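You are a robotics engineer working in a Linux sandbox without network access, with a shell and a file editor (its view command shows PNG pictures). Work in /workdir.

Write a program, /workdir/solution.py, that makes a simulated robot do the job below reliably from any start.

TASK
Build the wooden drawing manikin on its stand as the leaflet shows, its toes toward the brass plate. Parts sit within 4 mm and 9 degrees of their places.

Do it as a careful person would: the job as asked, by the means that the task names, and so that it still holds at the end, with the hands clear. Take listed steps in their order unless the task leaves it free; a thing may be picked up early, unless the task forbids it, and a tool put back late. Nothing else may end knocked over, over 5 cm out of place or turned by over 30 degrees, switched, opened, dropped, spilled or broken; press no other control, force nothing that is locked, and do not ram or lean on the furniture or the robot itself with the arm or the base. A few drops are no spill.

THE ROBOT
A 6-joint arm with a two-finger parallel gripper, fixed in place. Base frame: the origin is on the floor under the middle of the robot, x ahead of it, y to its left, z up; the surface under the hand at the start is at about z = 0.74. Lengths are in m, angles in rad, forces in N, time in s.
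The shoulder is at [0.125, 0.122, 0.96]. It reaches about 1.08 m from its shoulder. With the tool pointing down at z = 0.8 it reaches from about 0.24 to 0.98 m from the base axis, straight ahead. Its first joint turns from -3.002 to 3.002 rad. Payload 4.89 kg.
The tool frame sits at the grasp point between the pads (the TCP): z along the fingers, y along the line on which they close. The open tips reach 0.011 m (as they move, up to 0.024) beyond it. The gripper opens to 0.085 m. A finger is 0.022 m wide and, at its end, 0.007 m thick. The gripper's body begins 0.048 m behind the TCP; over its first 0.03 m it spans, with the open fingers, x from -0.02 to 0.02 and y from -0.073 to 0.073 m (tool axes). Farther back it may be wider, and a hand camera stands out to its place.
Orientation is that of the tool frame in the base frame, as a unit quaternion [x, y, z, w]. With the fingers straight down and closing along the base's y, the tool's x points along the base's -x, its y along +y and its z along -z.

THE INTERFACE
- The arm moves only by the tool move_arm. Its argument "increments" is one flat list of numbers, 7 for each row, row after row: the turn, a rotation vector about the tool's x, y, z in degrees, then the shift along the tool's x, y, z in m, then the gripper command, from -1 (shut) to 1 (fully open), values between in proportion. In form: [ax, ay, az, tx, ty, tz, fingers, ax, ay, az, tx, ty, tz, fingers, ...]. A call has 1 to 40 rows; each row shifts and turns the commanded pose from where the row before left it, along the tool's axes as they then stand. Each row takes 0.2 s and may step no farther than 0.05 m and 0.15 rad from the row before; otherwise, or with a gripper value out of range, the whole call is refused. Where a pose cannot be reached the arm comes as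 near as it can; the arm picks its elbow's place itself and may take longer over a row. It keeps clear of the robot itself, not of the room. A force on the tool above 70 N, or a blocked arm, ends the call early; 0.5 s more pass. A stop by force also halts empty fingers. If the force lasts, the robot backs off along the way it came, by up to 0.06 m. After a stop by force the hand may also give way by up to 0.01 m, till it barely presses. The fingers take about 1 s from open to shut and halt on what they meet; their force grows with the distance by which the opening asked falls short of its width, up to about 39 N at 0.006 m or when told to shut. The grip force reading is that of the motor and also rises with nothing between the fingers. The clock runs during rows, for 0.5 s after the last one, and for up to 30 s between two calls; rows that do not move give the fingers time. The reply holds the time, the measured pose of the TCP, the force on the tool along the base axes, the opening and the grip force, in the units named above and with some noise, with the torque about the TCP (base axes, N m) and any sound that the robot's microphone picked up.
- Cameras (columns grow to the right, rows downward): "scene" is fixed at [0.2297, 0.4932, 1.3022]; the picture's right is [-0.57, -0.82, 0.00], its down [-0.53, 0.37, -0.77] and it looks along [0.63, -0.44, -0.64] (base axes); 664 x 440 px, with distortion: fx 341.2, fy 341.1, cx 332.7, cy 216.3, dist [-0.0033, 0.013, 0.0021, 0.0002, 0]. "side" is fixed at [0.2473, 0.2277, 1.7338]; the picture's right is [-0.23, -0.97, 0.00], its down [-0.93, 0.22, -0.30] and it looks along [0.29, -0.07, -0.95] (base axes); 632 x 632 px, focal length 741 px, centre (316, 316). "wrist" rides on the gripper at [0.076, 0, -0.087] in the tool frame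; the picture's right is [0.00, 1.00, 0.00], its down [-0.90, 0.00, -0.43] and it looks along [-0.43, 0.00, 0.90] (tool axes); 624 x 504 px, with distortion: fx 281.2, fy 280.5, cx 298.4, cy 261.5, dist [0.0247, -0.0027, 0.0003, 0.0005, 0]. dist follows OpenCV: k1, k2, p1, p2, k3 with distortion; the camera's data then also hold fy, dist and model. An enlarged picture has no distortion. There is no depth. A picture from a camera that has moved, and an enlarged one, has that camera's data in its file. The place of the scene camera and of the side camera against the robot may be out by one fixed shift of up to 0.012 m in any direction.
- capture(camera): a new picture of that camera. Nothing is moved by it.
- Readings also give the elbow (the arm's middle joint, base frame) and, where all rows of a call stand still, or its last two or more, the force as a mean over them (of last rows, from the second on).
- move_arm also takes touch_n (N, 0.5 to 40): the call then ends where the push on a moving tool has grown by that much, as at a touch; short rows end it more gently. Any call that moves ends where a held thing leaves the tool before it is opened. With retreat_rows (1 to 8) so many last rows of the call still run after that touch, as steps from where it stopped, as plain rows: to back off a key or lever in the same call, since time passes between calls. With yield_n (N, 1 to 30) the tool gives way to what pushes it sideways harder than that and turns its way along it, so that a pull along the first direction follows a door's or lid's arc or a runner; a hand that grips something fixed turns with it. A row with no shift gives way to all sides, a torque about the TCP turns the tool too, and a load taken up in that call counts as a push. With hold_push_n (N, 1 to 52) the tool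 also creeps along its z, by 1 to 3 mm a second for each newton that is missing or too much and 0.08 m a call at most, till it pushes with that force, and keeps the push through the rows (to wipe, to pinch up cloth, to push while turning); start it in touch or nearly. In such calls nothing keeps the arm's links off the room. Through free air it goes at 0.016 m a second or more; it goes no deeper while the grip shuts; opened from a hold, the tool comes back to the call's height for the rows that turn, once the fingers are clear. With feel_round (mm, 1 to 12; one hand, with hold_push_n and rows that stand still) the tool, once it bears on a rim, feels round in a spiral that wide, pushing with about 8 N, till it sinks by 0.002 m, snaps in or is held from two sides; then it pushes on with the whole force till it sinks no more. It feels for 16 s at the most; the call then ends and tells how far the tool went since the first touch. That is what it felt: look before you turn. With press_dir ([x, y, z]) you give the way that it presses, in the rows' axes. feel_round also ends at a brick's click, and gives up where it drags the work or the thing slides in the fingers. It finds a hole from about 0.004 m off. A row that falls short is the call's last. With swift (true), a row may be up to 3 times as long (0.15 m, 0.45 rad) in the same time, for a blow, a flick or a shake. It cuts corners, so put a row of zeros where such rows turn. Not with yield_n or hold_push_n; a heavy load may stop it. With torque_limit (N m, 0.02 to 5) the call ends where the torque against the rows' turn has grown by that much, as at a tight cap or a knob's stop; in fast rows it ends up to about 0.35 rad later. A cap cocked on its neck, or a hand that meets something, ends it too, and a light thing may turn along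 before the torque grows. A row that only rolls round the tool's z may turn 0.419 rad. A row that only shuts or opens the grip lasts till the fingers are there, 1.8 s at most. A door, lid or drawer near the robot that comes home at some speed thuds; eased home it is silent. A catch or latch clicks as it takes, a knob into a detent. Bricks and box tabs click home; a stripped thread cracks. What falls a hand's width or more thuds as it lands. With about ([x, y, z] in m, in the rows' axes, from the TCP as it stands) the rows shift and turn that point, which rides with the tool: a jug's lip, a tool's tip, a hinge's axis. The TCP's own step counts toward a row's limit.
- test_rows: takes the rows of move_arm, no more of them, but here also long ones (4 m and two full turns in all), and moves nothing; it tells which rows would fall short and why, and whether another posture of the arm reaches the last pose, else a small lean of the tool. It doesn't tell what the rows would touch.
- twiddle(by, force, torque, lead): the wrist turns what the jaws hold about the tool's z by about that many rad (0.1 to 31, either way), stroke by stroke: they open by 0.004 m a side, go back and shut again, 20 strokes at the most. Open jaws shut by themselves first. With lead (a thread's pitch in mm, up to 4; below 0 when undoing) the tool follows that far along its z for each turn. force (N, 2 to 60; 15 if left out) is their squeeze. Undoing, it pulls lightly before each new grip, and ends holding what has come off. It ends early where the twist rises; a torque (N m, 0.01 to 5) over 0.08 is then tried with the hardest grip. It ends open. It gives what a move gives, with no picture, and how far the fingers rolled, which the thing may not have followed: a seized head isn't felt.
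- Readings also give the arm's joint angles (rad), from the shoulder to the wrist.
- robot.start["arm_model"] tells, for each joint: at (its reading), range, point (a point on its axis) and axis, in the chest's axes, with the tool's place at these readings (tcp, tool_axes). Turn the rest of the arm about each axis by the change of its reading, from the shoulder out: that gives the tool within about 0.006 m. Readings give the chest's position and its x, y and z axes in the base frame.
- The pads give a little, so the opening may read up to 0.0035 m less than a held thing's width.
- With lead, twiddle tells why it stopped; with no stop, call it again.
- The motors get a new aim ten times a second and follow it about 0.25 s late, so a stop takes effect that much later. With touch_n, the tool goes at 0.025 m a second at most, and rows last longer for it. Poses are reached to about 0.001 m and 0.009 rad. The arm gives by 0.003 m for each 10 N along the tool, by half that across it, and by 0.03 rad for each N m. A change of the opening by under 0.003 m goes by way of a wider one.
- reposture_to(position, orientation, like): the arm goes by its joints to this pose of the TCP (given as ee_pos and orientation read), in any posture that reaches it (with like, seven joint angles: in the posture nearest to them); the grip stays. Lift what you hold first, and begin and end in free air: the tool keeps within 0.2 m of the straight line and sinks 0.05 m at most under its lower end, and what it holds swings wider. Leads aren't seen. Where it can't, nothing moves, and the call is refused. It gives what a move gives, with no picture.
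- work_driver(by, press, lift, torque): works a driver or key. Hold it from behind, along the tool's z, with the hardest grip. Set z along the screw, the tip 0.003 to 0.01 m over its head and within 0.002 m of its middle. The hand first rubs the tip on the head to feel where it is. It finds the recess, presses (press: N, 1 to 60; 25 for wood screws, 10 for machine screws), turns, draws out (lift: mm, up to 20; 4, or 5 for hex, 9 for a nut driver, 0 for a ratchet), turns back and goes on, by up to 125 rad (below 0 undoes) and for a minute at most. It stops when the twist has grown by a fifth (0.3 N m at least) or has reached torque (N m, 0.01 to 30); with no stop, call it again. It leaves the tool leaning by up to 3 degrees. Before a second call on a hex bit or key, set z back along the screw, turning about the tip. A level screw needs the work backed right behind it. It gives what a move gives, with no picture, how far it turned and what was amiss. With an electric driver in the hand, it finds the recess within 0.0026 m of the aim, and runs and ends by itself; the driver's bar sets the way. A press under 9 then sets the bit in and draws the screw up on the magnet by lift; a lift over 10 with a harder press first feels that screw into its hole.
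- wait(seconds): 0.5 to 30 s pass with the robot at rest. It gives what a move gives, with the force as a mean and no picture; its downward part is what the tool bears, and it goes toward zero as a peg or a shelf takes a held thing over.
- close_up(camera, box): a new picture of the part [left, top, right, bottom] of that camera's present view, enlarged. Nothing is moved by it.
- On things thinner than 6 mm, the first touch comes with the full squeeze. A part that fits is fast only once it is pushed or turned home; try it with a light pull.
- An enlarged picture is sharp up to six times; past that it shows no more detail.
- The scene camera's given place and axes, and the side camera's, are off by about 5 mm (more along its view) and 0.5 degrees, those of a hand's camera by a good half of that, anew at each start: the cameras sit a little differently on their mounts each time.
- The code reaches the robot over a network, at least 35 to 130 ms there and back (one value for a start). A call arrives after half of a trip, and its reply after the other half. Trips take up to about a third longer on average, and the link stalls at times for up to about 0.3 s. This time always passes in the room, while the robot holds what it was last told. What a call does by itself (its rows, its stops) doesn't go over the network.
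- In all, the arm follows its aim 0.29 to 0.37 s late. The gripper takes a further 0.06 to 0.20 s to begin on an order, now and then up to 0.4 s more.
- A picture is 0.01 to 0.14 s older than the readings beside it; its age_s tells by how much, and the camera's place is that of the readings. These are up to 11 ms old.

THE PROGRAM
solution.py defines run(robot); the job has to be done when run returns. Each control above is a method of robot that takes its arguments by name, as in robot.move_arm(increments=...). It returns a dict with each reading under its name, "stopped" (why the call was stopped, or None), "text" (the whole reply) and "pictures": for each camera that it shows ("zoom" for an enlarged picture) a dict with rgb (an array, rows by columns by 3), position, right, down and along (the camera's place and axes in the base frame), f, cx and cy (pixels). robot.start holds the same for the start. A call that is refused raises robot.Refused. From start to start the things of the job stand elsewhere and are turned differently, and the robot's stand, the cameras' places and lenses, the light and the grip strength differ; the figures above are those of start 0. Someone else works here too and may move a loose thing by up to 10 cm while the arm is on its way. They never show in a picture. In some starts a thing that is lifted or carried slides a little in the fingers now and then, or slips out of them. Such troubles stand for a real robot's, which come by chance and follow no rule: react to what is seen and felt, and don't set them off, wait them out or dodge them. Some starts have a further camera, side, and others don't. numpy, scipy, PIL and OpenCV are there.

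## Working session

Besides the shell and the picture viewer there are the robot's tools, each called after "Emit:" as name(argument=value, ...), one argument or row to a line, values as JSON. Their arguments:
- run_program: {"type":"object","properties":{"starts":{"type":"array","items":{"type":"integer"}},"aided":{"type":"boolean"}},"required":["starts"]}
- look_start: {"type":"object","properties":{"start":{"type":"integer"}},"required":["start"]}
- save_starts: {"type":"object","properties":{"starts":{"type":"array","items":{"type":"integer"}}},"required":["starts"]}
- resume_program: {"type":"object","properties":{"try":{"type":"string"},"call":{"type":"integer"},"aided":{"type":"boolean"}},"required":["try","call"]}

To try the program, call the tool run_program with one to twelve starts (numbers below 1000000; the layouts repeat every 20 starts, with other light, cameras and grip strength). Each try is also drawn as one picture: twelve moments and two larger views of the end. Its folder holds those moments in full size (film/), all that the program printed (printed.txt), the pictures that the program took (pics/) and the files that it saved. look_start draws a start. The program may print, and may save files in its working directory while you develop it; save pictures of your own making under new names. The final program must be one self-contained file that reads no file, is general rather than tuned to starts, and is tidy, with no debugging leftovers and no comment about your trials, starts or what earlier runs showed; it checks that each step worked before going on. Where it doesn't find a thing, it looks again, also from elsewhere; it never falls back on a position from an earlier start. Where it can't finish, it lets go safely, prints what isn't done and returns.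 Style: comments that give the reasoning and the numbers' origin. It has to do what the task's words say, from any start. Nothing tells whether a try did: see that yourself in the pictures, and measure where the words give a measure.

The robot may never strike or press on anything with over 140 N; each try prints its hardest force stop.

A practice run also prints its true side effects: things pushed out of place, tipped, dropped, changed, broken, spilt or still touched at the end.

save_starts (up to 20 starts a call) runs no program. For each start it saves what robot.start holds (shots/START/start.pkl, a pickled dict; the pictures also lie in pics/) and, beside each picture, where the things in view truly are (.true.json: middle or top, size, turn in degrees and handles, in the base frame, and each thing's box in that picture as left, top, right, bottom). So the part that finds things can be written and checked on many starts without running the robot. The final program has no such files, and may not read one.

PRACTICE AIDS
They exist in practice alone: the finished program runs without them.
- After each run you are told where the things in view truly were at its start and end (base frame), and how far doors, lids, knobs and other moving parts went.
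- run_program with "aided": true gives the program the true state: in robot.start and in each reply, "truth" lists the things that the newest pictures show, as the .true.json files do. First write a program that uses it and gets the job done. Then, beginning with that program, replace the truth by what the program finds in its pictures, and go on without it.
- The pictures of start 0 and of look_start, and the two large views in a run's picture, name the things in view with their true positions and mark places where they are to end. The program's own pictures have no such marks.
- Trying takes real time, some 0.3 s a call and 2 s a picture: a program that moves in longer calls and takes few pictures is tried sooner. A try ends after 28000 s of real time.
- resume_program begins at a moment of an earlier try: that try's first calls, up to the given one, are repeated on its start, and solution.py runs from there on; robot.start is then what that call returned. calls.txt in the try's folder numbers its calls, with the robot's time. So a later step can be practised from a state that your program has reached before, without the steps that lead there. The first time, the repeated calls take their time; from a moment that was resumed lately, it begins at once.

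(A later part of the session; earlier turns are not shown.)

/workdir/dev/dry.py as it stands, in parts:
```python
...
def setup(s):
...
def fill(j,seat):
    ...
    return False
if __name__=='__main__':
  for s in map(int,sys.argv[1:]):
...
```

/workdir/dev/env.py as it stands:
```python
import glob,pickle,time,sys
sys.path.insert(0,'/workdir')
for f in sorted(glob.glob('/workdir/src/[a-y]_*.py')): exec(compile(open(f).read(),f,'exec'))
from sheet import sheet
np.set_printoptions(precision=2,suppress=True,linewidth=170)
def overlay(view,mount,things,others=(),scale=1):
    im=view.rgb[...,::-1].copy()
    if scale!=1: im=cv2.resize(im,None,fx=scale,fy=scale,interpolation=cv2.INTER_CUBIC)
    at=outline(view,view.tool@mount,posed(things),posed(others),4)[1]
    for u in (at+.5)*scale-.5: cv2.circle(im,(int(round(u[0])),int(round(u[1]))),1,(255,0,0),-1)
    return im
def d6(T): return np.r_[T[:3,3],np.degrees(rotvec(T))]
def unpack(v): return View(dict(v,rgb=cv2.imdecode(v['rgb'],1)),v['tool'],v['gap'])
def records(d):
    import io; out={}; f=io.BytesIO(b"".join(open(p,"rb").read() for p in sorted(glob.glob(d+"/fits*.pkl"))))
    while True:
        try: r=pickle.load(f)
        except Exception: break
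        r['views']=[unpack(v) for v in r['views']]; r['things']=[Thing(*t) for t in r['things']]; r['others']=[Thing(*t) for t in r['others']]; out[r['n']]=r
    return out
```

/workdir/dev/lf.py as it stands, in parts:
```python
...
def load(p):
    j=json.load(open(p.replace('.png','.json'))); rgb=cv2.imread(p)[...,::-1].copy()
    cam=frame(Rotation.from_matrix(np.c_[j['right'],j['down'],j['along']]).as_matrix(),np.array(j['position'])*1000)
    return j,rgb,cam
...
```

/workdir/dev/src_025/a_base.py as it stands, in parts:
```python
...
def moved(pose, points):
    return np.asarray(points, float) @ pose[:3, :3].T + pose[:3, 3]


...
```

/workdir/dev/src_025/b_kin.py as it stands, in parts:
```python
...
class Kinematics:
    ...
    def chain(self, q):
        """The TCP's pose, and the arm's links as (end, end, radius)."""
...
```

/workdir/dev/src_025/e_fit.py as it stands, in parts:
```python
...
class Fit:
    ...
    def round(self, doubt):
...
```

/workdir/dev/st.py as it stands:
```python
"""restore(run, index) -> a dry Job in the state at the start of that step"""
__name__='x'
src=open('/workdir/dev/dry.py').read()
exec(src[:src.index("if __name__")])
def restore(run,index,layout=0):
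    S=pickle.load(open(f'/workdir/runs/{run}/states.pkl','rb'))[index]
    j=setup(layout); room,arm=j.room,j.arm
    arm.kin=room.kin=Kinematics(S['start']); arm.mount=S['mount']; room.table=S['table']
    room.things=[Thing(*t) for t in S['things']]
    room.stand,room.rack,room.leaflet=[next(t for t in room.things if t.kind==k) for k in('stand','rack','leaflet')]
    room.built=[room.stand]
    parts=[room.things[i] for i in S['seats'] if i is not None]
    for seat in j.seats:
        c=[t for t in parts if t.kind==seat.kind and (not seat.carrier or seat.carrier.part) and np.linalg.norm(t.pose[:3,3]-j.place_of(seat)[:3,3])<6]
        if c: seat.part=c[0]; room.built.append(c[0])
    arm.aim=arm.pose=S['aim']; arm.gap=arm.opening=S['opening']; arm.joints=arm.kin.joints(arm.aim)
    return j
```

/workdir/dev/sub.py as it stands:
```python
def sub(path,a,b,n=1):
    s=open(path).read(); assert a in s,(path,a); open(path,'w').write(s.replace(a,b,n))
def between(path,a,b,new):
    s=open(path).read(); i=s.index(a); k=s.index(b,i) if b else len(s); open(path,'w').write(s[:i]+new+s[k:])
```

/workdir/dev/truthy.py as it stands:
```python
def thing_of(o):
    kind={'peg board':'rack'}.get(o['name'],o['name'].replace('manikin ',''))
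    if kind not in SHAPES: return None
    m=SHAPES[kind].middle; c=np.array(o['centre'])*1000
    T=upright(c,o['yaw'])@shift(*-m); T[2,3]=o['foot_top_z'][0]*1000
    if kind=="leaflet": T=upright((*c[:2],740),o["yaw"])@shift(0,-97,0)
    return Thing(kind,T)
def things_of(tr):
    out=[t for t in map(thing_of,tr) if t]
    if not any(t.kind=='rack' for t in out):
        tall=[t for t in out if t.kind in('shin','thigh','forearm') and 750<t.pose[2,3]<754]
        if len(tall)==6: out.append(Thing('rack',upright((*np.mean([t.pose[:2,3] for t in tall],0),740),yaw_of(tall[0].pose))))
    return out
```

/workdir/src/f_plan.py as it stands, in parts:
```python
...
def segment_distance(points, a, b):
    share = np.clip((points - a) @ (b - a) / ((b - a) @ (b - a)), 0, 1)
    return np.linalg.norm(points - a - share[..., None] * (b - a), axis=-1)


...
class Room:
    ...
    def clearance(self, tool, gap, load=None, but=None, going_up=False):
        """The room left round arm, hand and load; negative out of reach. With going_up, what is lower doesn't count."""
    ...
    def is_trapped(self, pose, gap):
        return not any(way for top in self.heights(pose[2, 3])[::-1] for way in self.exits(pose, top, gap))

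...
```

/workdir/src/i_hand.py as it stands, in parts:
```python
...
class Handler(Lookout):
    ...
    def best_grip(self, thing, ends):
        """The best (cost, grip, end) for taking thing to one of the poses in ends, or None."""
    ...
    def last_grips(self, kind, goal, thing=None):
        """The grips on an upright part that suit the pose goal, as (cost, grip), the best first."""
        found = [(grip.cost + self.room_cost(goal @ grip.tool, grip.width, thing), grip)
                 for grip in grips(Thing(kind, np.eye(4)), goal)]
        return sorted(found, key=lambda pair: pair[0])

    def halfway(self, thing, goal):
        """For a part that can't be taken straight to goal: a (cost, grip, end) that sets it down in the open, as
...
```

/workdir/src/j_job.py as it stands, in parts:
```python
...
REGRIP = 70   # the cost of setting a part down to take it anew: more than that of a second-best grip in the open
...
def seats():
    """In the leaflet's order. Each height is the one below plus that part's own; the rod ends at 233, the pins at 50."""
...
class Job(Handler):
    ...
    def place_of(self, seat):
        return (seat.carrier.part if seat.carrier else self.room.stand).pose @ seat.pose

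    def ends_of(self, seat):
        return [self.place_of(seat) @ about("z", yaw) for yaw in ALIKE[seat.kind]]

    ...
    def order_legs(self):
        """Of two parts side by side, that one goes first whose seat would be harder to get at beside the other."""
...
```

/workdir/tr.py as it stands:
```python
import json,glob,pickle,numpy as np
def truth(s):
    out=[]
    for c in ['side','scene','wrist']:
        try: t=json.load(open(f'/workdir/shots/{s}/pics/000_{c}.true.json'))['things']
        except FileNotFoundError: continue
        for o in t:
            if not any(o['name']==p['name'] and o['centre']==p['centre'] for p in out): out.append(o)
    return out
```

```bash
cd /workdir; python3 - <<'E'
exec(open('/workdir/dev/sub.py').read())
J='/workdir/src/j_job.py'
between(J,'        if cheapest > REGRIP and not','        if not plans:   # make room','''        for thing in parts if cheapest > REGRIP and not (stuck and plans) else []:
            onward = REGRIP + self.last_grips(seat.kind, goal, thing)[0][0]
            if onward < cheapest and (plan := self.halfway(thing, goal)):
                plans.append((plan[0] + onward, thing, *plan[1:]))
''')
E
cat > /tmp/d2.py <<'E'
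exec(open('/workdir/dev/st.py').read())
j=restore('025_start236',2,16); j.order_legs(); t0=time.time(); print(fill(j,j.seats[0]),j.bad,time.time()-t0)
S=pickle.load(open('/workdir/runs/025_start228/states.pkl','rb'))
j=restore('025_start228',len(S)-24,8); t0=time.time(); seat=next(s for s in j.seats if not s.part); print(fill(j,seat),j.bad,time.time()-t0)
t0=time.time(); print(j.room.is_trapped(j.arm.aim,j.arm.gap),time.time()-t0)
E
python3 /tmp/d2.py; (python3 dev/dry.py 0 1 2 3 4 5 6 7 8 9 > /tmp/dA.txt & python3 dev/dry.py 10 11 12 13 14 15 16 17 18 19 > /tmp/dB.txt; wait); sed 's/over hover.*move/move/' /tmp/dA.txt /tmp/dB.txt | cut -c1-260
```

```text
True ['foot w17 cost 82', 'foot clear 4.5 q3 2.30'] 23.713631868362427
True ['forearm w14.9 cost 105', 'half forearm 0'] 21.46059274673462
False 0.017390012741088867
Still running in the background as job /tmp/bash_jobs.1000/e090592789a4 (pid 5681).
```

```bash
sed 's/over hover.*move/move/' /tmp/dA.txt /tmp/dB.txt | cut -c1-260
```

```text
0 [] stand views 4 move s 491 carry 190 cpu 107
1 [] stand views 5 move s 480 carry 198 cpu 79
2 [] stand views 5 move s 479 carry 186 cpu 103
3 [] stand views 5 move s 494 carry 192 cpu 116
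4 ['foot clear 8.7 q3 2.67'] stand views 4 move s 475 carry 177 cpu 122
5 [] stand views 5 move s 489 carry 171 cpu 120
6 ['foot clear 3.4 q3 2.13'] stand views 4 move s 493 carry 181 cpu 105
7 ['half foot 0'] stand views 5 move s 527 carry 217 cpu 187
8 [] stand views 5 move s 470 carry 178 cpu 131
10 [] stand views 5 move s 480 carry 188 cpu 89
11 ['half foot 0'] stand views 5 move s 485 carry 193 cpu 99
12 ['half foot 0'] stand views 5 move s 503 carry 208 cpu 131
13 [] stand views 5 move s 514 carry 187 cpu 129
14 [] stand views 5 move s 480 carry 184 cpu 139
15 [] stand views 5 move s 479 carry 189 cpu 185
16 [] stand views 5 move s 499 carry 176 cpu 175
17 ['half foot 0'] stand views 5 move s 492 carry 193 cpu 205
```

```bash
cd /workdir; sleep 200; sed 's/over hover.*move/move/' /tmp/dA.txt /tmp/dB.txt | grep -E "^(9|18|19) "; cat > /tmp/d3.py <<'E'
import sys
__name__='x'
src=open('/workdir/dev/dry.py').read()
exec(src[:src.index("if __name__")])
for s in map(int,sys.argv[1:]):
    j=setup(s); j.order_legs()
    for seat in j.seats[:2]:
        parts=[t for t in j.loose if t.kind=='foot']
        print(s,[ (p and (round(p[0]),p[1].width,round(p[1].cost))) for t in parts for p in [j.best_grip(t,j.ends_of(seat))]],'onward',round(j.last_grips('foot',j.place_of(seat))[0][0]),end=' | ')
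        fill(j,seat)
    print(j.bad,flush=True)
E
(python3 /tmp/d3.py 6 7 11 & python3 /tmp/d3.py 12 17 4; wait)
```

```text
9 ['foot w17 cost 89', 'foot clear 4.5 q3 2.12', 'thigh clear 8.3 q3 2.73'] stand views 4 move s 495 carry 198 cpu 162
18 [] stand views 5 move s 484 carry 178 cpu 144
6 [(55, 46.7, 17), None] onward 54 | 6 [(50, 46.7, 34)] onward 31 | ['foot clear 3.4 q3 2.13']
12 [None, (48, 46.7, 34)] onward 46 | 12 [None] onward 31 | ['half foot 0']
17 [(145, 17, 82), (119, 17, 82)] onward 31 | 17 [(40, 46.7, 17)] onward 31 | ['half foot 0']
7 [None, (42, 46.7, 17)] onward 37 | 7 [None] onward 31 | ['half foot 0']
4 [(74, 46.7, 17), None] onward 55 | 4 [(51, 46.7, 17)] onward 38 | ['foot clear 8.7 q3 2.67']
11 [None, (49, 46.7, 34)] onward 34 | 11 [None] onward 31 | ['half foot 0']
```

```bash
cd /workdir; sed 's/over hover.*move/move/' /tmp/dB.txt | tail -1; cat src/[a-y]_*.py dev/dbg.py dev/exp4.py > solution.py; python3 -c "import ast;ast.parse(open('solution.py').read())"; python3 -m pyflakes solution.py 2>/dev/null | head
```

```text
19 ['foot clear 2.7 q3 1.47'] stand views 4 move s 464 carry 180 cpu 208
```

Emit:
run_program(
  starts=[221,228,234,237,226,223],
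  aided=true,
)

```text
start 221: the program ran to its end; ended at 2349 s after 1126 calls; force stops 0; side effects: none; picture: runs/026_start221/film.png
truly, at the start (base frame, m): manikin stand middle [0.48, -0.331, 0.856], turned -128.0 degrees; manikin foot middle [0.644, -0.065, 0.75], turned 111.0 degrees; manikin foot middle [0.787, -0.152, 0.75], turned 30.0 degrees; manikin shin middle [0.733, -0.337, 0.786], turned -158.0 degrees; manikin shin middle [0.87, -0.357, 0.786], turned -158.0 degrees; manikin thigh middle [0.814, -0.379, 0.787], turned -158.0 degrees; manikin thigh middle [0.759, -0.402, 0.787], turned -158.0 degrees; manikin pelvis middle [0.651, -0.441, 0.754], turned 91.0 degrees; manikin waist ball middle [0.263, -0.578, 0.749], turned 75.0 degrees; manikin chest middle [0.509, -0.488, 0.773], turned -129.0 degrees; manikin head middle [0.358, -0.284, 0.76], turned -15.0 degrees; manikin upper arm middle [0.373, -0.538, 0.752], turned -122.0 degrees; manikin forearm middle [0.844, -0.292, 0.784], turned -158.0 degrees; manikin upper arm middle [0.307, -0.467, 0.752], turned -126.0 degrees; manikin forearm middle [0.788, -0.314, 0.784], turned -158.0 degrees
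truly, at the end (base frame, m): manikin stand middle [0.48, -0.331, 0.856], turned -128.0 degrees; manikin foot middle [0.486, -0.315, 0.77], turned -127.0 degrees; manikin foot middle [0.466, -0.341, 0.77], turned -128.0 degrees; manikin shin middle [0.495, -0.322, 0.814], turned -154.0 degrees; manikin shin middle [0.475, -0.348, 0.814], turned 81.0 degrees; manikin thigh middle [0.495, -0.322, 0.873], turned 159.0 degrees; manikin thigh middle [0.475, -0.348, 0.873], turned 177.0 degrees; manikin pelvis middle [0.485, -0.335, 0.912], turned 52.0 degrees; manikin waist ball middle [0.485, -0.335, 0.935], turned 52.0 degrees; manikin chest middle [0.485, -0.335, 0.977], turned -128.0 degrees; manikin head middle [0.583, -0.425, 0.76], turned -96.0 degrees; manikin upper arm middle [0.373, -0.538, 0.752], turned -122.0 degrees; manikin forearm middle [0.495, -0.605, 0.772], turned -178.0 degrees; manikin upper arm middle [0.307, -0.467, 0.752], turned -126.0 degrees; manikin forearm middle [0.788, -0.314, 0.784], turned -158.0 degrees
Trying again: the foot was not caught between the fingers.
Trying again: forced drop.
Trying again: the shin slipped out of the fingers.
Trying again: the shin has slid too far in the fingers.
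Trying again: the shin has slid too far in the fingers.
Trying again: the shin has slid too far in the fingers.
Trying again: the shin has slid too far in the fingers.
Trying again: the shin has slid too far in the fingers.
Trying again: the shin has slid too far in the fingers.
Trying again: the shin has slid too far in the fingers.
Trying again: forced drop.
Trying again: the chest slipped out of the fingers.
Trying again: forced drop.
Trying again: the head slipped out of the fingers.
Trying again: there is no clear way.
stopped time

start 228: the program ran to its end; ended at 2487 s after 1307 calls; force stops 0; side effects: none; picture: runs/026_start228/film.png
truly, at the start (base frame, m): manikin stand middle [0.561, -0.305, 0.856], turned -29.0 degrees; manikin foot middle [0.556, -0.107, 0.75], turned -11.0 degrees; manikin foot middle [0.588, 0.083, 0.75], turned 85.0 degrees; manikin shin middle [0.665, -0.069, 0.786], turned -143.0 degrees; manikin shin middle [0.803, -0.053, 0.786], turned -143.0 degrees; manikin thigh middle [0.755, -0.089, 0.787], turned -143.0 degrees; manikin thigh middle [0.707, -0.125, 0.787], turned -143.0 degrees; manikin pelvis middle [0.311, -0.559, 0.754], turned -174.0 degrees; manikin waist ball middle [0.294, -0.46, 0.749], turned -98.0 degrees; manikin chest middle [0.204, -0.497, 0.773], turned 23.0 degrees; manikin head middle [0.486, -0.204, 0.76], turned 51.0 degrees; manikin upper arm middle [0.381, -0.354, 0.752], turned -131.0 degrees; manikin forearm middle [0.761, 0.003, 0.784], turned -143.0 degrees; manikin upper arm middle [0.342, -0.294, 0.752], turned -157.0 degrees; manikin forearm middle [0.713, -0.033, 0.784], turned -143.0 degrees; leaflet middle [0.634, -0.539, 0.873], turned -140.0 degrees
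truly, at the end (base frame, m): manikin stand middle [0.562, -0.304, 0.856], turned -30.0 degrees; manikin foot middle [0.545, -0.301, 0.77], turned -30.0 degrees; manikin foot middle [0.573, -0.317, 0.77], turned -30.0 degrees; manikin shin middle [0.551, -0.291, 0.814], turned -173.0 degrees; manikin shin middle [0.579, -0.307, 0.814], turned 153.0 degrees; manikin thigh middle [0.579, -0.307, 0.873], turned -173.0 degrees; manikin thigh middle [0.551, -0.291, 0.873], turned -172.0 degrees; manikin pelvis middle [0.565, -0.3, 0.912], turned 150.0 degrees; manikin waist ball middle [0.565, -0.3, 0.935], turned -30.0 degrees; manikin chest middle [0.565, -0.3, 0.977], turned 150.0 degrees; manikin head middle [0.565, -0.299, 1.02], turned 98.0 degrees; manikin upper arm middle [0.506, -0.266, 0.989], turned 150.0 degrees; manikin forearm middle [0.481, -0.252, 1.022], turned 153.0 degrees; manikin upper arm middle [0.623, -0.333, 0.989], turned -30.0 degrees; manikin forearm middle [0.428, -0.4, 0.746], turned -147.0 degrees; leaflet middle [0.634, -0.539, 0.873], turned -140.0 degrees
Trying again: forced drop.
Trying again: the waist ball slipped out of the fingers.
Trying again: forced drop.
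Trying again: the chest slipped out of the fingers.
Trying again: forced drop.
Trying again: the head slipped out of the fingers.
Trying again: forced drop.
Trying again: the upper arm slipped out of the fingers.
Trying again: forced drop.
Trying again: the upper arm slipped out of the fingers.
Trying again: forced drop.
Trying again: the forearm slipped out of the fingers.
Trying again: forced drop.
Trying again: the forearm slipped out of the fingers.
Trying again: the forearm has slid too far in the fingers.
Trying again: the arm did not arrive (out of reach, approached as far as the arm can).
Trying again: the arm did not arrive (out of reach, approached as far as the arm can).
Trying again: the arm did not arrive (out of reach, approached as far as the arm can).
Trying again: the arm did not arrive (out of reach, approached as far as the arm can).
Trying again: the arm did not arrive (out of reach, approached as far as the arm can).
Trying again: the arm did not arrive (out of reach, approached as far as the arm can).
Trying again: the arm did not arrive (out of reach, approached as far as the arm can).
Trying again: the arm did not arrive (out of reach, approached as far as the arm can).
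Trying again: the arm did not arrive (out of reach, approached as far as the arm can).
Trying again: the arm did not arrive (out of reach, approached as far as the arm can).
Trying again: the arm did not arrive (out of reach, approached as far as the arm can).
Trying again: the arm did not arrive (out of reach, approached as far as the arm can).
Trying again: the arm did not arrive (out of reach, approached as far as the arm can).
Trying again: the arm did not arrive (out of reach, approached as far as the arm can).
Trying again: the arm did not arrive (out of reach, approached as far as the arm can).
Trying again: the arm did not arrive (out of reach, approached as far as the arm can).
Trying again: the arm did not arrive (out of reach, approached as far as the arm can).
Trying again: the arm did not arrive (out of reach, approached as far as the arm can).
Trying again: the arm did not arrive (out of reach, approached as far as the arm can).
stopped trying again has not helped

start 234: the program ran to its end; ended at 1966 s after 1102 calls; force stops 0; side effects: none; picture: runs/026_start234/film.png
truly, at the start (base frame, m): manikin stand middle [0.528, -0.217, 0.856], turned 9.0 degrees; manikin foot middle [0.582, 0.065, 0.75], turned 175.0 degrees; manikin foot middle [0.682, -0.011, 0.75], turned 107.0 degrees; manikin shin middle [0.693, -0.145, 0.786], turned -132.0 degrees; manikin shin middle [0.825, -0.103, 0.786], turned -132.0 degrees; manikin thigh middle [0.785, -0.147, 0.787], turned -132.0 degrees; manikin thigh middle [0.745, -0.192, 0.787], turned -132.0 degrees; manikin pelvis middle [0.426, -0.331, 0.754], turned -76.0 degrees; manikin waist ball middle [0.421, -0.089, 0.749], turned -4.0 degrees; manikin chest middle [0.703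, -0.309, 0.773], turned -120.0 degrees; manikin head middle [0.361, -0.498, 0.76], turned 91.0 degrees; manikin upper arm middle [0.364, -0.277, 0.752], turned -113.0 degrees; manikin forearm middle [0.774, -0.056, 0.784], turned -132.0 degrees; manikin upper arm middle [0.264, -0.265, 0.752], turned -118.0 degrees; manikin forearm middle [0.733, -0.1, 0.784], turned -132.0 degrees; peg board middle [0.759, -0.124, 0.749], turned -132.0 degrees
truly, at the end (base frame, m): manikin stand middle [0.528, -0.217, 0.856], turned 9.0 degrees; manikin foot middle [0.513, -0.224, 0.77], turned 9.0 degrees; manikin foot middle [0.545, -0.22, 0.77], turned 9.0 degrees; manikin shin middle [0.511, -0.213, 0.814], turned -116.0 degrees; manikin shin middle [0.543, -0.208, 0.814], turned -164.0 degrees; manikin thigh middle [0.543, -0.208, 0.873], turned -147.0 degrees; manikin thigh middle [0.511, -0.213, 0.873], turned 160.0 degrees; manikin pelvis middle [0.527, -0.21, 0.912], turned 9.0 degrees; manikin waist ball middle [0.527, -0.211, 0.935], turned 9.0 degrees; manikin chest middle [0.527, -0.211, 0.977], turned -171.0 degrees; manikin head middle [0.527, -0.211, 1.02], turned 46.0 degrees; manikin upper arm middle [0.46, -0.221, 0.989], turned -171.0 degrees; manikin forearm middle [0.431, -0.226, 1.022], turned -171.0 degrees; manikin upper arm middle [0.593, -0.2, 0.989], turned 9.0 degrees; manikin forearm middle [0.622, -0.195, 1.022], turned -172.0 degrees
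Trying again: forced drop.
Trying again: the pelvis slipped out of the fingers.
Trying again: forced drop.
Trying again: the head slipped out of the fingers.
Trying again: the head was not caught between the fingers.
Trying again: forced drop.
Trying again: the upper arm slipped out of the fingers.
Trying again: forced drop.
Trying again: the upper arm slipped out of the fingers.

start 237: the program ran to its end; ended at 1776 s after 1051 calls; force stops 0; side effects: none; picture: runs/026_start237/film.png
truly, at the start (base frame, m): manikin stand middle [0.542, -0.141, 0.856], turned -141.0 degrees; manikin foot middle [0.633, -0.309, 0.75], turned -13.0 degrees; manikin foot middle [0.675, -0.001, 0.75], turned 177.0 degrees; manikin shin middle [0.767, -0.211, 0.786], turned -125.0 degrees; manikin shin middle [0.893, -0.154, 0.786], turned -125.0 degrees; manikin thigh middle [0.859, -0.203, 0.787], turned -125.0 degrees; manikin thigh middle [0.824, -0.252, 0.787], turned -125.0 degrees; manikin pelvis middle [0.324, -0.366, 0.754], turned 33.0 degrees; manikin waist ball middle [0.497, -0.268, 0.749], turned 64.0 degrees; manikin chest middle [0.603, -0.249, 0.773], turned -143.0 degrees; manikin head middle [0.605, -0.381, 0.76], turned 81.0 degrees; manikin upper arm middle [0.43, -0.218, 0.752], turned -146.0 degrees; manikin forearm middle [0.836, -0.113, 0.784], turned -125.0 degrees; manikin upper arm middle [0.473, -0.395, 0.752], turned -98.0 degrees; manikin forearm middle [0.802, -0.162, 0.784], turned -125.0 degrees; peg board middle [0.83, -0.183, 0.749], turned -125.0 degrees
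truly, at the end (base frame, m): manikin stand middle [0.614, -0.119, 0.856], turned -142.0 degrees; manikin foot middle [0.598, -0.125, 0.77], turned -143.0 degrees; manikin foot middle [0.623, -0.105, 0.77], turned -142.0 degrees; manikin shin middle [0.605, -0.134, 0.814], turned -103.0 degrees; manikin shin middle [0.63, -0.114, 0.814], turned 170.0 degrees; manikin thigh middle [0.605, -0.134, 0.873], turned -160.0 degrees; manikin thigh middle [0.631, -0.114, 0.873], turned -2.0 degrees; manikin pelvis middle [0.618, -0.124, 0.912], turned 38.0 degrees; manikin waist ball middle [0.618, -0.124, 0.935], turned -141.0 degrees; manikin chest middle [0.618, -0.124, 0.977], turned -141.0 degrees; manikin head middle [0.618, -0.124, 1.02], turned -166.0 degrees; manikin upper arm middle [0.565, -0.166, 0.989], turned -141.0 degrees; manikin forearm middle [0.542, -0.184, 1.022], turned -141.0 degrees; manikin upper arm middle [0.67, -0.082, 0.989], turned 39.0 degrees; manikin forearm middle [0.692, -0.063, 1.022], turned -140.0 degrees
Trying again: forced drop.
Trying again: the thigh slipped out of the fingers.
Trying again: forced drop.
Trying again: the pelvis slipped out of the fingers.
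Trying again: forced drop.
Trying again: the waist ball slipped out of the fingers.
Trying again: forced drop.
Trying again: the chest slipped out of the fingers.
Trying again: forced drop.
Trying again: the head slipped out of the fingers.
Trying again: forced drop.
Trying again: the forearm slipped out of the fingers.

start 226: the program ran to its end; ended at 1788 s after 1113 calls; force stops 0; side effects: none; picture: runs/026_start226/film.png
truly, at the start (base frame, m): manikin stand middle [0.476, -0.131, 0.856], turned 51.0 degrees; manikin foot middle [0.631, 0.041, 0.75], turned 109.0 degrees; manikin foot middle [0.611, -0.245, 0.75], turned 36.0 degrees; manikin shin middle [0.676, -0.123, 0.786], turned -172.0 degrees; manikin shin middle [0.805, -0.175, 0.786], turned -172.0 degrees; manikin thigh middle [0.745, -0.183, 0.787], turned -172.0 degrees; manikin thigh middle [0.686, -0.192, 0.787], turned -172.0 degrees; manikin pelvis middle [0.284, -0.304, 0.754], turned -4.0 degrees; manikin waist ball middle [0.617, -0.332, 0.749], turned 151.0 degrees; manikin chest middle [0.376, -0.498, 0.773], turned 37.0 degrees; manikin head middle [0.49, -0.308, 0.76], turned 19.0 degrees; manikin upper arm middle [0.414, -0.286, 0.752], turned -117.0 degrees; manikin forearm middle [0.794, -0.105, 0.784], turned -172.0 degrees; manikin upper arm middle [0.356, -0.373, 0.752], turned -162.0 degrees; manikin forearm middle [0.735, -0.114, 0.784], turned -172.0 degrees; leaflet middle [0.655, -0.626, 0.873], turned -134.0 degrees
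truly, at the end (base frame, m): manikin stand middle [0.484, -0.122, 0.856], turned 51.0 degrees; manikin foot middle [0.478, -0.138, 0.77], turned 51.0 degrees; manikin foot middle [0.499, -0.113, 0.77], turned 52.0 degrees; manikin shin middle [0.47, -0.131, 0.814], turned 171.0 degrees; manikin shin middle [0.49, -0.106, 0.814], turned -177.0 degrees; manikin thigh middle [0.49, -0.106, 0.873], turned -104.0 degrees; manikin thigh middle [0.47, -0.131, 0.873], turned -174.0 degrees; manikin pelvis middle [0.48, -0.118, 0.912], turned 51.0 degrees; manikin waist ball middle [0.48, -0.118, 0.935], turned -129.0 degrees; manikin chest middle [0.48, -0.118, 0.977], turned -129.0 degrees; manikin head middle [0.48, -0.118, 1.02], turned -1.0 degrees; manikin upper arm middle [0.522, -0.066, 0.989], turned 51.0 degrees; manikin forearm middle [0.419, -0.193, 1.022], turned -129.0 degrees; manikin upper arm middle [0.437, -0.17, 0.989], turned -129.0 degrees; manikin forearm middle [0.54, -0.043, 1.022], turned -128.0 degrees
Trying again: the foot was not caught between the fingers.
Trying again: the foot has slid too far in the fingers.
Trying again: the foot is not home.
Trying again: the arm did not arrive (stopped in row 16: the arm was blocked (forearm on something outside); the commanded pose is now the measured one).
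Trying again: the arm did not arrive (stopped in row 16: the arm was blocked (forearm on something outside); the commanded pose is now the measured one).
Trying again: the arm did not arrive (stopped in row 16: the arm was blocked (forearm on something outside); the commanded pose is now the measured one).
Trying again: the arm did not arrive (stopped in row 16: the arm was blocked (forearm on something outside); the commanded pose is now the measured one).
Trying again: the arm did not arrive (stopped in row 16: the arm was blocked (forearm on something outside); the commanded pose is now the measured one).
Trying again: the arm did not arrive (stopped in row 1: the arm was blocked (forearm on something outside); the commanded pose is now the measured one).
Trying again: the foot is not where it was.
Trying again: forced drop.
Trying again: the shin slipped out of the fingers.
Trying again: forced drop.
Trying again: the waist ball slipped out of the fingers.
Trying again: forced drop.
Trying again: the chest slipped out of the fingers.
Trying again: forced drop.
Trying again: the forearm slipped out of the fingers.
Trying again: the forearm is not home.

start 223: the program ran to its end; ended at 1775 s after 1020 calls; force stops 0; side effects: none; picture: runs/026_start223/film.png
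truly, at the start (base frame, m): manikin stand middle [0.423, -0.358, 0.856], turned -44.0 degrees; manikin foot middle [0.337, -0.166, 0.75], turned 154.0 degrees; manikin foot middle [0.688, -0.058, 0.75], turned -65.0 degrees; manikin shin middle [0.485, -0.153, 0.786], turned -165.0 degrees; manikin shin middle [0.619, -0.19, 0.786], turned -165.0 degrees; manikin thigh middle [0.561, -0.205, 0.787], turned -165.0 degrees; manikin thigh middle [0.503, -0.22, 0.787], turned -165.0 degrees; manikin pelvis middle [0.638, -0.363, 0.754], turned 127.0 degrees; manikin waist ball middle [0.475, -0.511, 0.749], turned 65.0 degrees; manikin chest middle [0.531, -0.438, 0.773], turned -131.0 degrees; manikin head middle [0.282, -0.421, 0.76], turned -172.0 degrees; manikin upper arm middle [0.23, -0.351, 0.752], turned -158.0 degrees; manikin forearm middle [0.601, -0.122, 0.784], turned -165.0 degrees; manikin upper arm middle [0.148, -0.476, 0.752], turned -123.0 degrees; manikin forearm middle [0.543, -0.137, 0.784], turned -165.0 degrees; leaflet middle [0.563, -0.674, 0.873], turned -135.0 degrees
truly, at the end (base frame, m): manikin stand middle [0.422, -0.359, 0.856], turned -42.0 degrees; manikin foot middle [0.407, -0.352, 0.77], turned -42.0 degrees; manikin foot middle [0.431, -0.374, 0.77], turned -42.0 degrees; manikin shin middle [0.414, -0.344, 0.814], turned 73.0 degrees; manikin shin middle [0.438, -0.365, 0.814], turned 151.0 degrees; manikin thigh middle [0.438, -0.365, 0.873], turned 168.0 degrees; manikin thigh middle [0.415, -0.343, 0.873], turned 161.0 degrees; manikin pelvis middle [0.426, -0.354, 0.912], turned 137.0 degrees; manikin waist ball middle [0.426, -0.355, 0.935], turned 137.0 degrees; manikin chest middle [0.427, -0.354, 0.977],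 turned -42.0 degrees; manikin head middle [0.427, -0.354, 1.02], turned -135.0 degrees; manikin upper arm middle [0.377, -0.309, 0.989], turned 138.0 degrees; manikin forearm middle [0.498, -0.419, 1.022], turned 139.0 degrees; manikin upper arm middle [0.476, -0.4, 0.989], turned -42.0 degrees; manikin forearm middle [0.355, -0.289, 1.022], turned -43.0 degrees; leaflet middle [0.563, -0.674, 0.873], turned -135.0 degrees
Trying again: forced drop.
Trying again: the pelvis slipped out of the fingers.
Trying again: forced drop.
Trying again: the chest slipped out of the fingers.
Trying again: the chest is not where it was.
Trying again: forced drop.
Trying again: the upper arm slipped out of the fingers.
Trying again: forced drop failed.
Trying again: forced drop.
Trying again: the forearm slipped out of the fingers.
```

```bash
cd /workdir; awk '/===== foot/{f=1} f' runs/026_start226/log.txt | grep -v "stand_has_moved" | head -110 | cut -c1-175
```

```text
[229 #109] ===== foot
[243 #109] take foot [631.  41. 750.] lean 0 cost 17 w 46.7 pitch 30 com [ 6. -2. 19.]
[265 #112]        fingers reach come_over gap 56.4 F [0.2, 0.7, -0.3] z 0.9512  
[269 #114] fit19 come_over foot [ 0.34 -0.21 -0.02  0.    0.    0.11] match 0.73 296 T [ 0.1  0.3 -0.2]
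[275 #117]        fingers take _ gap 0.1 F [0.8, -0.2, 0.2] z 0.7678  
[276 #118]        fingers take _ gap 56.1 F [0.2, -0.6, 0.3] z 0.7678  
[278 #119] TROUBLE in take : the foot was not caught between the fingers
[278 #119] FORGET foot [631.  41. 750.]
[278 #119] ===== foot
[278 #119] scan [631.  41.] 0 missing 1
[281 #122]        fingers scan _ gap 85.4 F [0.0, -0.7, -0.8] z 1.128  
[290 #128] fit20 identify foot [-0.21 -0.5  -0.02  0.    0.    4.5 ] match 0.89 worst 0.83 146 T [ 0.1 -0.3 -0.2] of [0.89 0.47 0.46 0.54 0.71 0.56]
[290 #128] identify [575.  -4.] 0.95 -> foot [572.9  -7.7 750.2] 114 lean 0
[302 #128] take foot [573.  -8. 750.] lean 0 cost 17 w 46.7 pitch 30 com [ 6. -2. 19.]
[312 #132]        fingers reach come_over gap 55.7 F [0.7, 0.8, 0.6] z 0.8454  
[317 #135] fit23 come_over foot [-0.13 -0.06 -0.03  0.    0.    0.44] match 0.79 294 T [ 0.2 -0.2 -0.2]
[324 #138]        fingers take _ gap 46.8 F [0.4, -0.2, 0.8] z 0.7667  
[345 #143] fit24 SLID foot gap 46.8 T [ 0.2 -0.3 -1.7] by [ 0.99  1.22 -1.42] turn [0.  1.5 0. ] T [-0.8 -1.5 -0.3]
[348 #144] TROUBLE in step : the foot has slid too far in the fingers
[348 #144] UNLOAD gap 46.8 [523. -70. 846.]
[352 #145] SET DOWN [ 351. -234.  740.] 0 72
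[368 #148] fit26 held foot gap 46.8 T [-1.5 -1.2 -0.9]
[374 #150] fit27 held foot gap 46.8 T [-1.4 -0.2 -0.5]
[381 #151]   ! <genexpr> follow fl gap 46.8 F [0.1, 0.9, 0.1] z 0.7684 TOUCH 
[383 #152]        fingers let_go set_down gap 55.7 F [0.5, -0.5, -0.1] z 0.7684  
[384 #153] FORGET foot [ 570. -390.  750.]
[384 #153] ===== foot
[384 #153] scan [ 570. -390.] 0 missing 1
[389 #156]        fingers scan _ gap 85.2 F [-0.5, 0.6, 0.5] z 1.1281  
[397 #162] fit28 identify foot [-0.3   0.12 -0.02  0.    0.   -0.22] match 0.95 worst 0.92 157 T [ 0.1 -0.5 -0.2] of [0.95 0.68]
[397 #162] identify [ 568. -389.] 0.97 -> foot [ 568.9 -390.5  750.2] 30 lean 0
[407 #162] take foot [ 569. -390.  750.] lean 0 cost 17 w 46.7 pitch 30 com [ 6. -2. 19.]
[417 #165]        fingers reach come_over gap 56.3 F [0.3, -0.1, -0.3] z 0.8448  
[419 #166] fit29 come_over foot [ 0.18 -0.2  -0.01  0.    0.    1.21] match 0.68 296 T [-0.1 -0.3 -0.2]
[426 #169]        fingers take _ gap 47.1 F [-0.4, -0.5, -0.3] z 0.769  
[437 #174] fit30 SLID foot gap 47.1 T [-0.5  0.3 -3.3] by [ 0.3   0.23 -2.03] turn [0.  1.5 0. ] T [-0.8  0.1 -1.3]
[445 #178] fit32 held foot gap 47.1 T [-1.   0.2 -0.8]
[454 #181] fit34 held foot gap 47.1 T [ 0.  -0.8 -0.8]
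[462 #184] fit36 held foot gap 47.1 T [-0.7  0.2 -0.6]
[467 #186]        feel [ 0.33  0.8  33.13] F [ 0.12  0.22 -0.23]  
[468 #187]        feel [ 0.16  1.17 30.13] F [-0.59 -0.22  0.2 ] TOUCH 
[469 #188]        rest [ 0.02  1.19 30.13] F [-0.03  0.    0.57]  
[471 #189]        feel [ 0.16  1.17 30.03] F [ 0.49 -0.12 -0.3 ] TOUCH 
[472 #190]        rest [ 0.08  1.11 30.03] F [-0.01 -0.13 -0.12]  
[475 #191] fit38 held foot gap 47.1 T [-0.4 -0.8 -0.3]
[477 #192] insert -> False calls 7 [ 0.3   1.16 32.63]
[483 #194] fit39 held foot gap 47.1 T [-0.7 -1.  -1. ]
[488 #196]        feel [ 0.69  0.83 31.53] F [ 0.01 -0.14 -0.26]  
[490 #197]        feel [ 0.42 -0.42 26.33] F [ 0.55 -0.2  -0.4 ] TOUCH 
[491 #198]        rest [ 0.49  0.36 27.21] F [ 2.5  -1.31 -0.67]  
[493 #199]        press [ 0.53  0.4  27.24] F [ 0.28 -0.03  0.  ]  
[495 #200]        feel [ 0.53  0.4  22.64] F [-0.16 -0.91 -0.6 ] TOUCH 
[496 #201]        rest [ 0.38  0.47 22.67] F [ 1.73 -2.22 -0.71]  
[497 #202]        press [ 0.38  0.29 21.93] F [ 0.18 -1.01 -0.6 ]  
[499 #203]        feel [ 0.4   0.43 15.73] F [ 0.36  0.03 -0.5 ] TOUCH {'the forearm leant on something, up to 21 N': ''}
[500 #204]        rest [ 0.4   0.43 15.73] F [ 0.1  -0.54 -0.31]  
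[503 #205]        feel [ 0.44  0.27 15.51] F [0.42 0.6  0.3 ] TOUCH {'the forearm leant on something, up to 48 N': '', 'hardest press of base, trunk or arm so far': '48 N'}
[504 #206]        rest [ 0.44  0.27 15.51] F [ 0.14  0.24 -0.3 ]  {'the forearm leant on something, up to 9 N': '', 'hardest press of base, trunk or arm so far': '48 N'}
[507 #207] fit41 held foot gap 47.1 T [-0.3 -0.6 -0.8]
[507 #207] insert -> True calls 12 [ 0.44  0.27 15.51]
[509 #208]   ! fingers let_go place gap 56.1 F [0.5, -1.0, 0.2] z 0.8065  {'the forearm leant on something, up to 14 N': '', 'hardest press of base, trunk or arm so far': '48 
[511 #209]   ! <genexpr> follow fl gap 56.1 F [0.0, -1.0, 0.3] z 0.8406  {'the forearm leant on something, up to 14 N': '', 'hardest press of base, trunk or arm so far': '48 N
[512 #210] fit42 check_seat foot [-0.43  0.2   4.76 -1.98 -2.88 -4.37] match 0.96 225 T [0.4 0.9 0.6]
[512 #210] NOT HOME foot [-0.4  0.2  4.8 -2.  -2.9 -4.4]
[519 #212]   ! <genexpr> follow fl gap 56.1 F [-0.8, -0.1, 0.1] z 0.9782  {'hardest press of base, trunk or arm so far': '48 N'}
[520 #213]   ! <genexpr> follow fl gap 56.1 F [-0.4, -0.9, 0.0] z 0.981  {'hardest press of base, trunk or arm so far': '48 N'}
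[526 #216]   ! <genexpr> follow fl gap 56.1 F [-1.1, 0.6, -0.4] z 0.9562  {'hardest press of base, trunk or arm so far': '48 N'}
[528 #217] fit43 examine foot [  0.19   0.35  -1.56 -11.87  -2.08  -4.67] match 0.97 worst 0.96 206 T [0.2 0.1 0.9] of [0.96 0.96 0.96 0.97 0.34 0.25 0.22 0.12 0.97 0.97 0.96 
[528 #217] NOT HOME foot [ 0.1  0.6  4.5 -1.8 -1.4 -4.8]
[528 #217] TROUBLE in step : the foot is not home
[528 #217] ===== foot
[532 #217] take foot [ 489. -122.  775.] lean 2 cost 21 w 46.7 pitch 30 com [ 6. -2. 19.]
[535 #219]   ! <genexpr> follow fl gap 56.1 F [0.1, -0.2, -0.1] z 0.8451  {'hardest press of base, trunk or arm so far': '48 N'}
[537 #221]   ! fingers reach come_over gap 56.1 F [-0.4, 0.5, 0.9] z 0.8452  {'hardest press of base, trunk or arm so far': '48 N'}
[538 #222]   ! <genexpr> follow fl gap 56.1 F [0.8, -0.5, -0.3] z 0.8453  {'hardest press of base, trunk or arm so far': '48 N'}
[541 #224] fit46 come_over foot [-0.25 -0.72  0.    0.    0.    0.46] match 0.86 229 T [0.4 0.8 0.8]
[542 #225]   ! <genexpr> follow fl gap 56.1 F [-0.2, -0.1, -0.4] z 0.8454  {'hardest press of base, trunk or arm so far': '48 N'}
[544 #226]   ! <genexpr> follow fl gap 56.1 F [-0.1, 0.0, -0.3] z 0.8097 STOP stopped in row 16: the arm was blocked (forearm on something outside); the commanded pose is now 
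[544 #226] TROUBLE in take : the arm did not arrive (stopped in row 16: the arm was blocked (forearm on something outside); the commanded pose is now the measured one)
[544 #226] ===== foot
[548 #226] take foot [ 489. -123.  775.] lean 2 cost 21 w 46.7 pitch 30 com [ 6. -2. 19.]
[552 #228]   ! <genexpr> follow fl gap 56.1 F [0.0, 1.4, -0.3] z 0.8458  {'hardest press of base, trunk or arm so far': '72 N', 'stops so far': '1'}
[554 #230]   ! fingers reach come_over gap 56.1 F [-0.7, -0.2, -0.5] z 0.8459  {'hardest press of base, trunk or arm so far': '72 N', 'stops so far': '1'}
[555 #231]   ! <genexpr> follow fl gap 56.1 F [0.0, -0.4, 0.1] z 0.8451  {'hardest press of base, trunk or arm so far': '72 N', 'stops so far': '1'}
[558 #233] fit49 come_over foot [-0.3  -0.22 -0.    0.    0.    0.02] match 0.83 227 T [0.7 1.1 0.8]
[558 #234]   ! <genexpr> follow fl gap 56.1 F [-0.3, 0.5, -0.7] z 0.845  {'hardest press of base, trunk or arm so far': '72 N', 'stops so far': '1'}
[561 #235]   ! <genexpr> follow fl gap 56.1 F [0.8, -0.9, 0.6] z 0.8095 STOP stopped in row 16: the arm was blocked (forearm on something outside); the commanded pose is now t
[561 #235] TROUBLE in take : the arm did not arrive (stopped in row 16: the arm was blocked (forearm on something outside); the commanded pose is now the measured one)
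[561 #235] ===== foot
[564 #235] take foot [ 488. -123.  775.] lean 2 cost 21 w 46.7 pitch 30 com [ 6. -2. 19.]
[568 #237]   ! <genexpr> follow fl gap 56.1 F [1.1, 0.3, 0.0] z 0.8452  {'hardest press of base, trunk or arm so far': '77 N', 'stops so far': '2'}
[570 #239]   ! fingers reach come_over gap 56.1 F [0.2, 0.5, -0.1] z 0.8453  {'hardest press of base, trunk or arm so far': '77 N', 'stops so far': '2'}
[572 #240]   ! <genexpr> follow fl gap 56.1 F [-0.4, -0.2, 0.1] z 0.8454  {'hardest press of base, trunk or arm so far': '77 N', 'stops so far': '2'}
[574 #242] fit52 come_over foot [ 0.3   0.06  0.    0.    0.   -0.28] match 0.84 232 T [0.5 1.  0.8]
[575 #243]   ! <genexpr> follow fl gap 56.1 F [0.9, -0.2, 0.0] z 0.8453  {'hardest press of base, trunk or arm so far': '77 N', 'stops so far': '2'}
[578 #244]   ! <genexpr> follow fl gap 56.1 F [-0.3, -0.4, 0.1] z 0.8103 STOP stopped in row 16: the arm was blocked (forearm on something outside); the commanded pose is now 
[578 #244] TROUBLE in take : the arm did not arrive (stopped in row 16: the arm was blocked (forearm on something outside); the commanded pose is now the measured one)
[578 #244] ===== foot
[581 #244] take foot [ 489. -123.  775.] lean 2 cost 21 w 46.7 pitch 30 com [ 6. -2. 19.]
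[586 #246]   ! <genexpr> follow fl gap 56.1 F [0.3, -0.5, -0.1] z 0.846  {'hardest press of base, trunk or arm so far': '78 N', 'stops so far': '3'}
[588 #248]   ! fingers reach come_over gap 56.1 F [0.6, -0.5, 0.9] z 0.8461  {'hardest press of base, trunk or arm so far': '78 N', 'stops so far': '3'}
[589 #249]   ! <genexpr> follow fl gap 56.1 F [1.0, 0.0, 0.0] z 0.8451  {'hardest press of base, trunk or arm so far': '78 N', 'stops so far': '3'}
[592 #251] fit55 come_over foot [ 0.15  0.28 -0.    0.    0.   -0.33] match 0.87 238 T [0.3 0.7 0.8]
[593 #252]   ! <genexpr> follow fl gap 56.1 F [-0.3, -0.8, 0.6] z 0.845  {'hardest press of base, trunk or arm so far': '78 N', 'stops so far': '3'}
[597 #253]   ! <genexpr> follow fl gap 56.1 F [0.3, 1.0, 0.0] z 0.8092 STOP stopped in row 16: the arm was blocked (forearm on something outside); the commanded pose is now th
[597 #253] TROUBLE in take : the arm did not arrive (stopped in row 16: the arm was blocked (forearm on something outside); the commanded pose is now the measured one)
[597 #253] ===== foot
[600 #253] take foot [ 489. -123.  775.] lean 2 cost 21 w 46.7 pitch 30 com [ 6. -2. 19.]
[604 #255]   ! <genexpr> follow fl gap 56.1 F [0.5, 0.0, 0.0] z 0.8464  {'hardest press of base, trunk or arm so far': '78 N', 'stops so far': '4'}
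[606 #257]   ! fingers reach come_over gap 56.1 F [1.1, -0.1, -0.2] z 0.8465  {'hardest press of base, trunk or arm so far': '78 N', 'stops so far': '4'}
```

```bash
cd /workdir; sed -n '/^20[0-9] /p;/^226 /p' runs/026_start226/calls.txt | cut -c1-100; ls runs/026_start226/film | head -20; cat > /tmp/d4.py <<'E'
exec(open('/workdir/dev/st.py').read())
S=pickle.load(open('/workdir/runs/026_start226/states.pkl','rb')); print([s['call'] for s in S])
j=restore('026_start226',4,6); room=j.room; arm=j.arm
print(arm.aim,arm.joints,room.stand.pose[:3,3])
links=room.kin.chain(arm.joints)[1]
top=moved(room.stand.pose,(0,0,233)); print('rod top',top)
for a,b,r in links: print(a,b,r,round(segment_distance(moved(room.stand.pose,room.stand.shape.cloud),a,b).min()-r,1),round(segment_distance(moved(room.leaflet.pose,room.leaflet.shape.cloud),a,b).min()-r,1))
print(room.clearance(arm.aim,56,going_up=True,but=[t for t in j.loose if t.kind=='foot'][-1]))
print(S[4]['start']['arm_model'])
E
python3 /tmp/d4.py
```

```text
200 294.9 s move_arm
201 296.0 s wait
202 296.8 s move_arm
203 298.4 s move_arm
204 299.5 s wait
205 301.0 s move_arm
206 302.0 s wait
207 302.1 s close_up
208 303.9 s move_arm
209 305.7 s move_arm
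226 339.8 s move_arm
00_0s.png
01_58s.png
02_95s.png
03_194s.png
04_302s.png
05_428s.png
06_695s.png
07_903s.png
08_1115s.png
09_1377s.png
10_1609s.png
11_1788s.png
[109, 119, 153, 217, 226, 235, 244, 253, 262, 272, 301, 331, 368, 391, 420, 454, 494, 533, 558, 583, 608, 630, 668, 703, 742, 769, 802, 825, 858, 886, 925, 1016, 1045]
[[   0.62    0.72   -0.29  489.7 ]
 [   0.62   -0.69   -0.37 -120.5 ]
 [  -0.47    0.05   -0.88  809.7 ]
 [   0.      0.      0.      1.  ]] [-0.33  0.37  2.14  2.33  2.03  2.05] [ 471.14 -127.02  740.25]
rod top [ 471.14 -127.02  973.25]
[103.82 126.74 960.3 ] [ 248.72   76.88 1356.73] 58 352.8 786.3
[ 201.85  -59.32 1356.73] [ 255.23   95.79 1356.73] 58 413.1 784.5
[ 207.38  -43.25 1356.73] [ 426.29 -118.59 1040.31] 42 37.5 466.1
[ 415.87 -148.84 1040.31] [ 467.63    1.54 1040.31] 42 37.2 454.9
[ 444.35    9.55 1044.68] [ 560.69  -30.49 1022.84] 42 90.5 451.4
[ 568.03  -21.19 1044.85] [540.16 -56.52 961.19] 42 54.3 409.6
2.658161072734674
{'at': [-1.26397, 0.13771, 0.0, 1.63468, 1.77238, 1.5708, -1.26397], 'range': [[-2.96706, 2.96706], [-1.65806, 1.95477], [0.0, 0.0], [0.03491, 2.86234], [-1.15192, 4.76475], [-2.96706, 2.96706], [-3.05433, 3.05433]], 'point': [[0.06, 0.0, 0.0], [0.1916, 0.0417, 0.0], [0.1916, 0.0417, 0.0], [0.0843, -0.0535, 0.421], [0.2003, -0.4197, 0.3425], [0.3214, -0.3813, 0.3425], [0.3516, -0.4766, 0.2425]], 'axis': [[0.0, 0.0, 1.0], [0.9533, 0.302, 0.0], [0.0, 0.0, 0.0], [0.9533, 0.302, 0.0], [-0.9533, -0.302, 0.0], [-0.302, 0.9533, -0.0001], [0.0, -0.0001, -1.0]], 'slides': [False, False, False, False, False, False, False], 'tcp': [0.3516, -0.4767, 0.1005], 'tool_axes': [[-1.0, 0.0, 0.0], [0.0, 1.0, -0.0001], [0.0, -0.0001, -1.0]]}
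```

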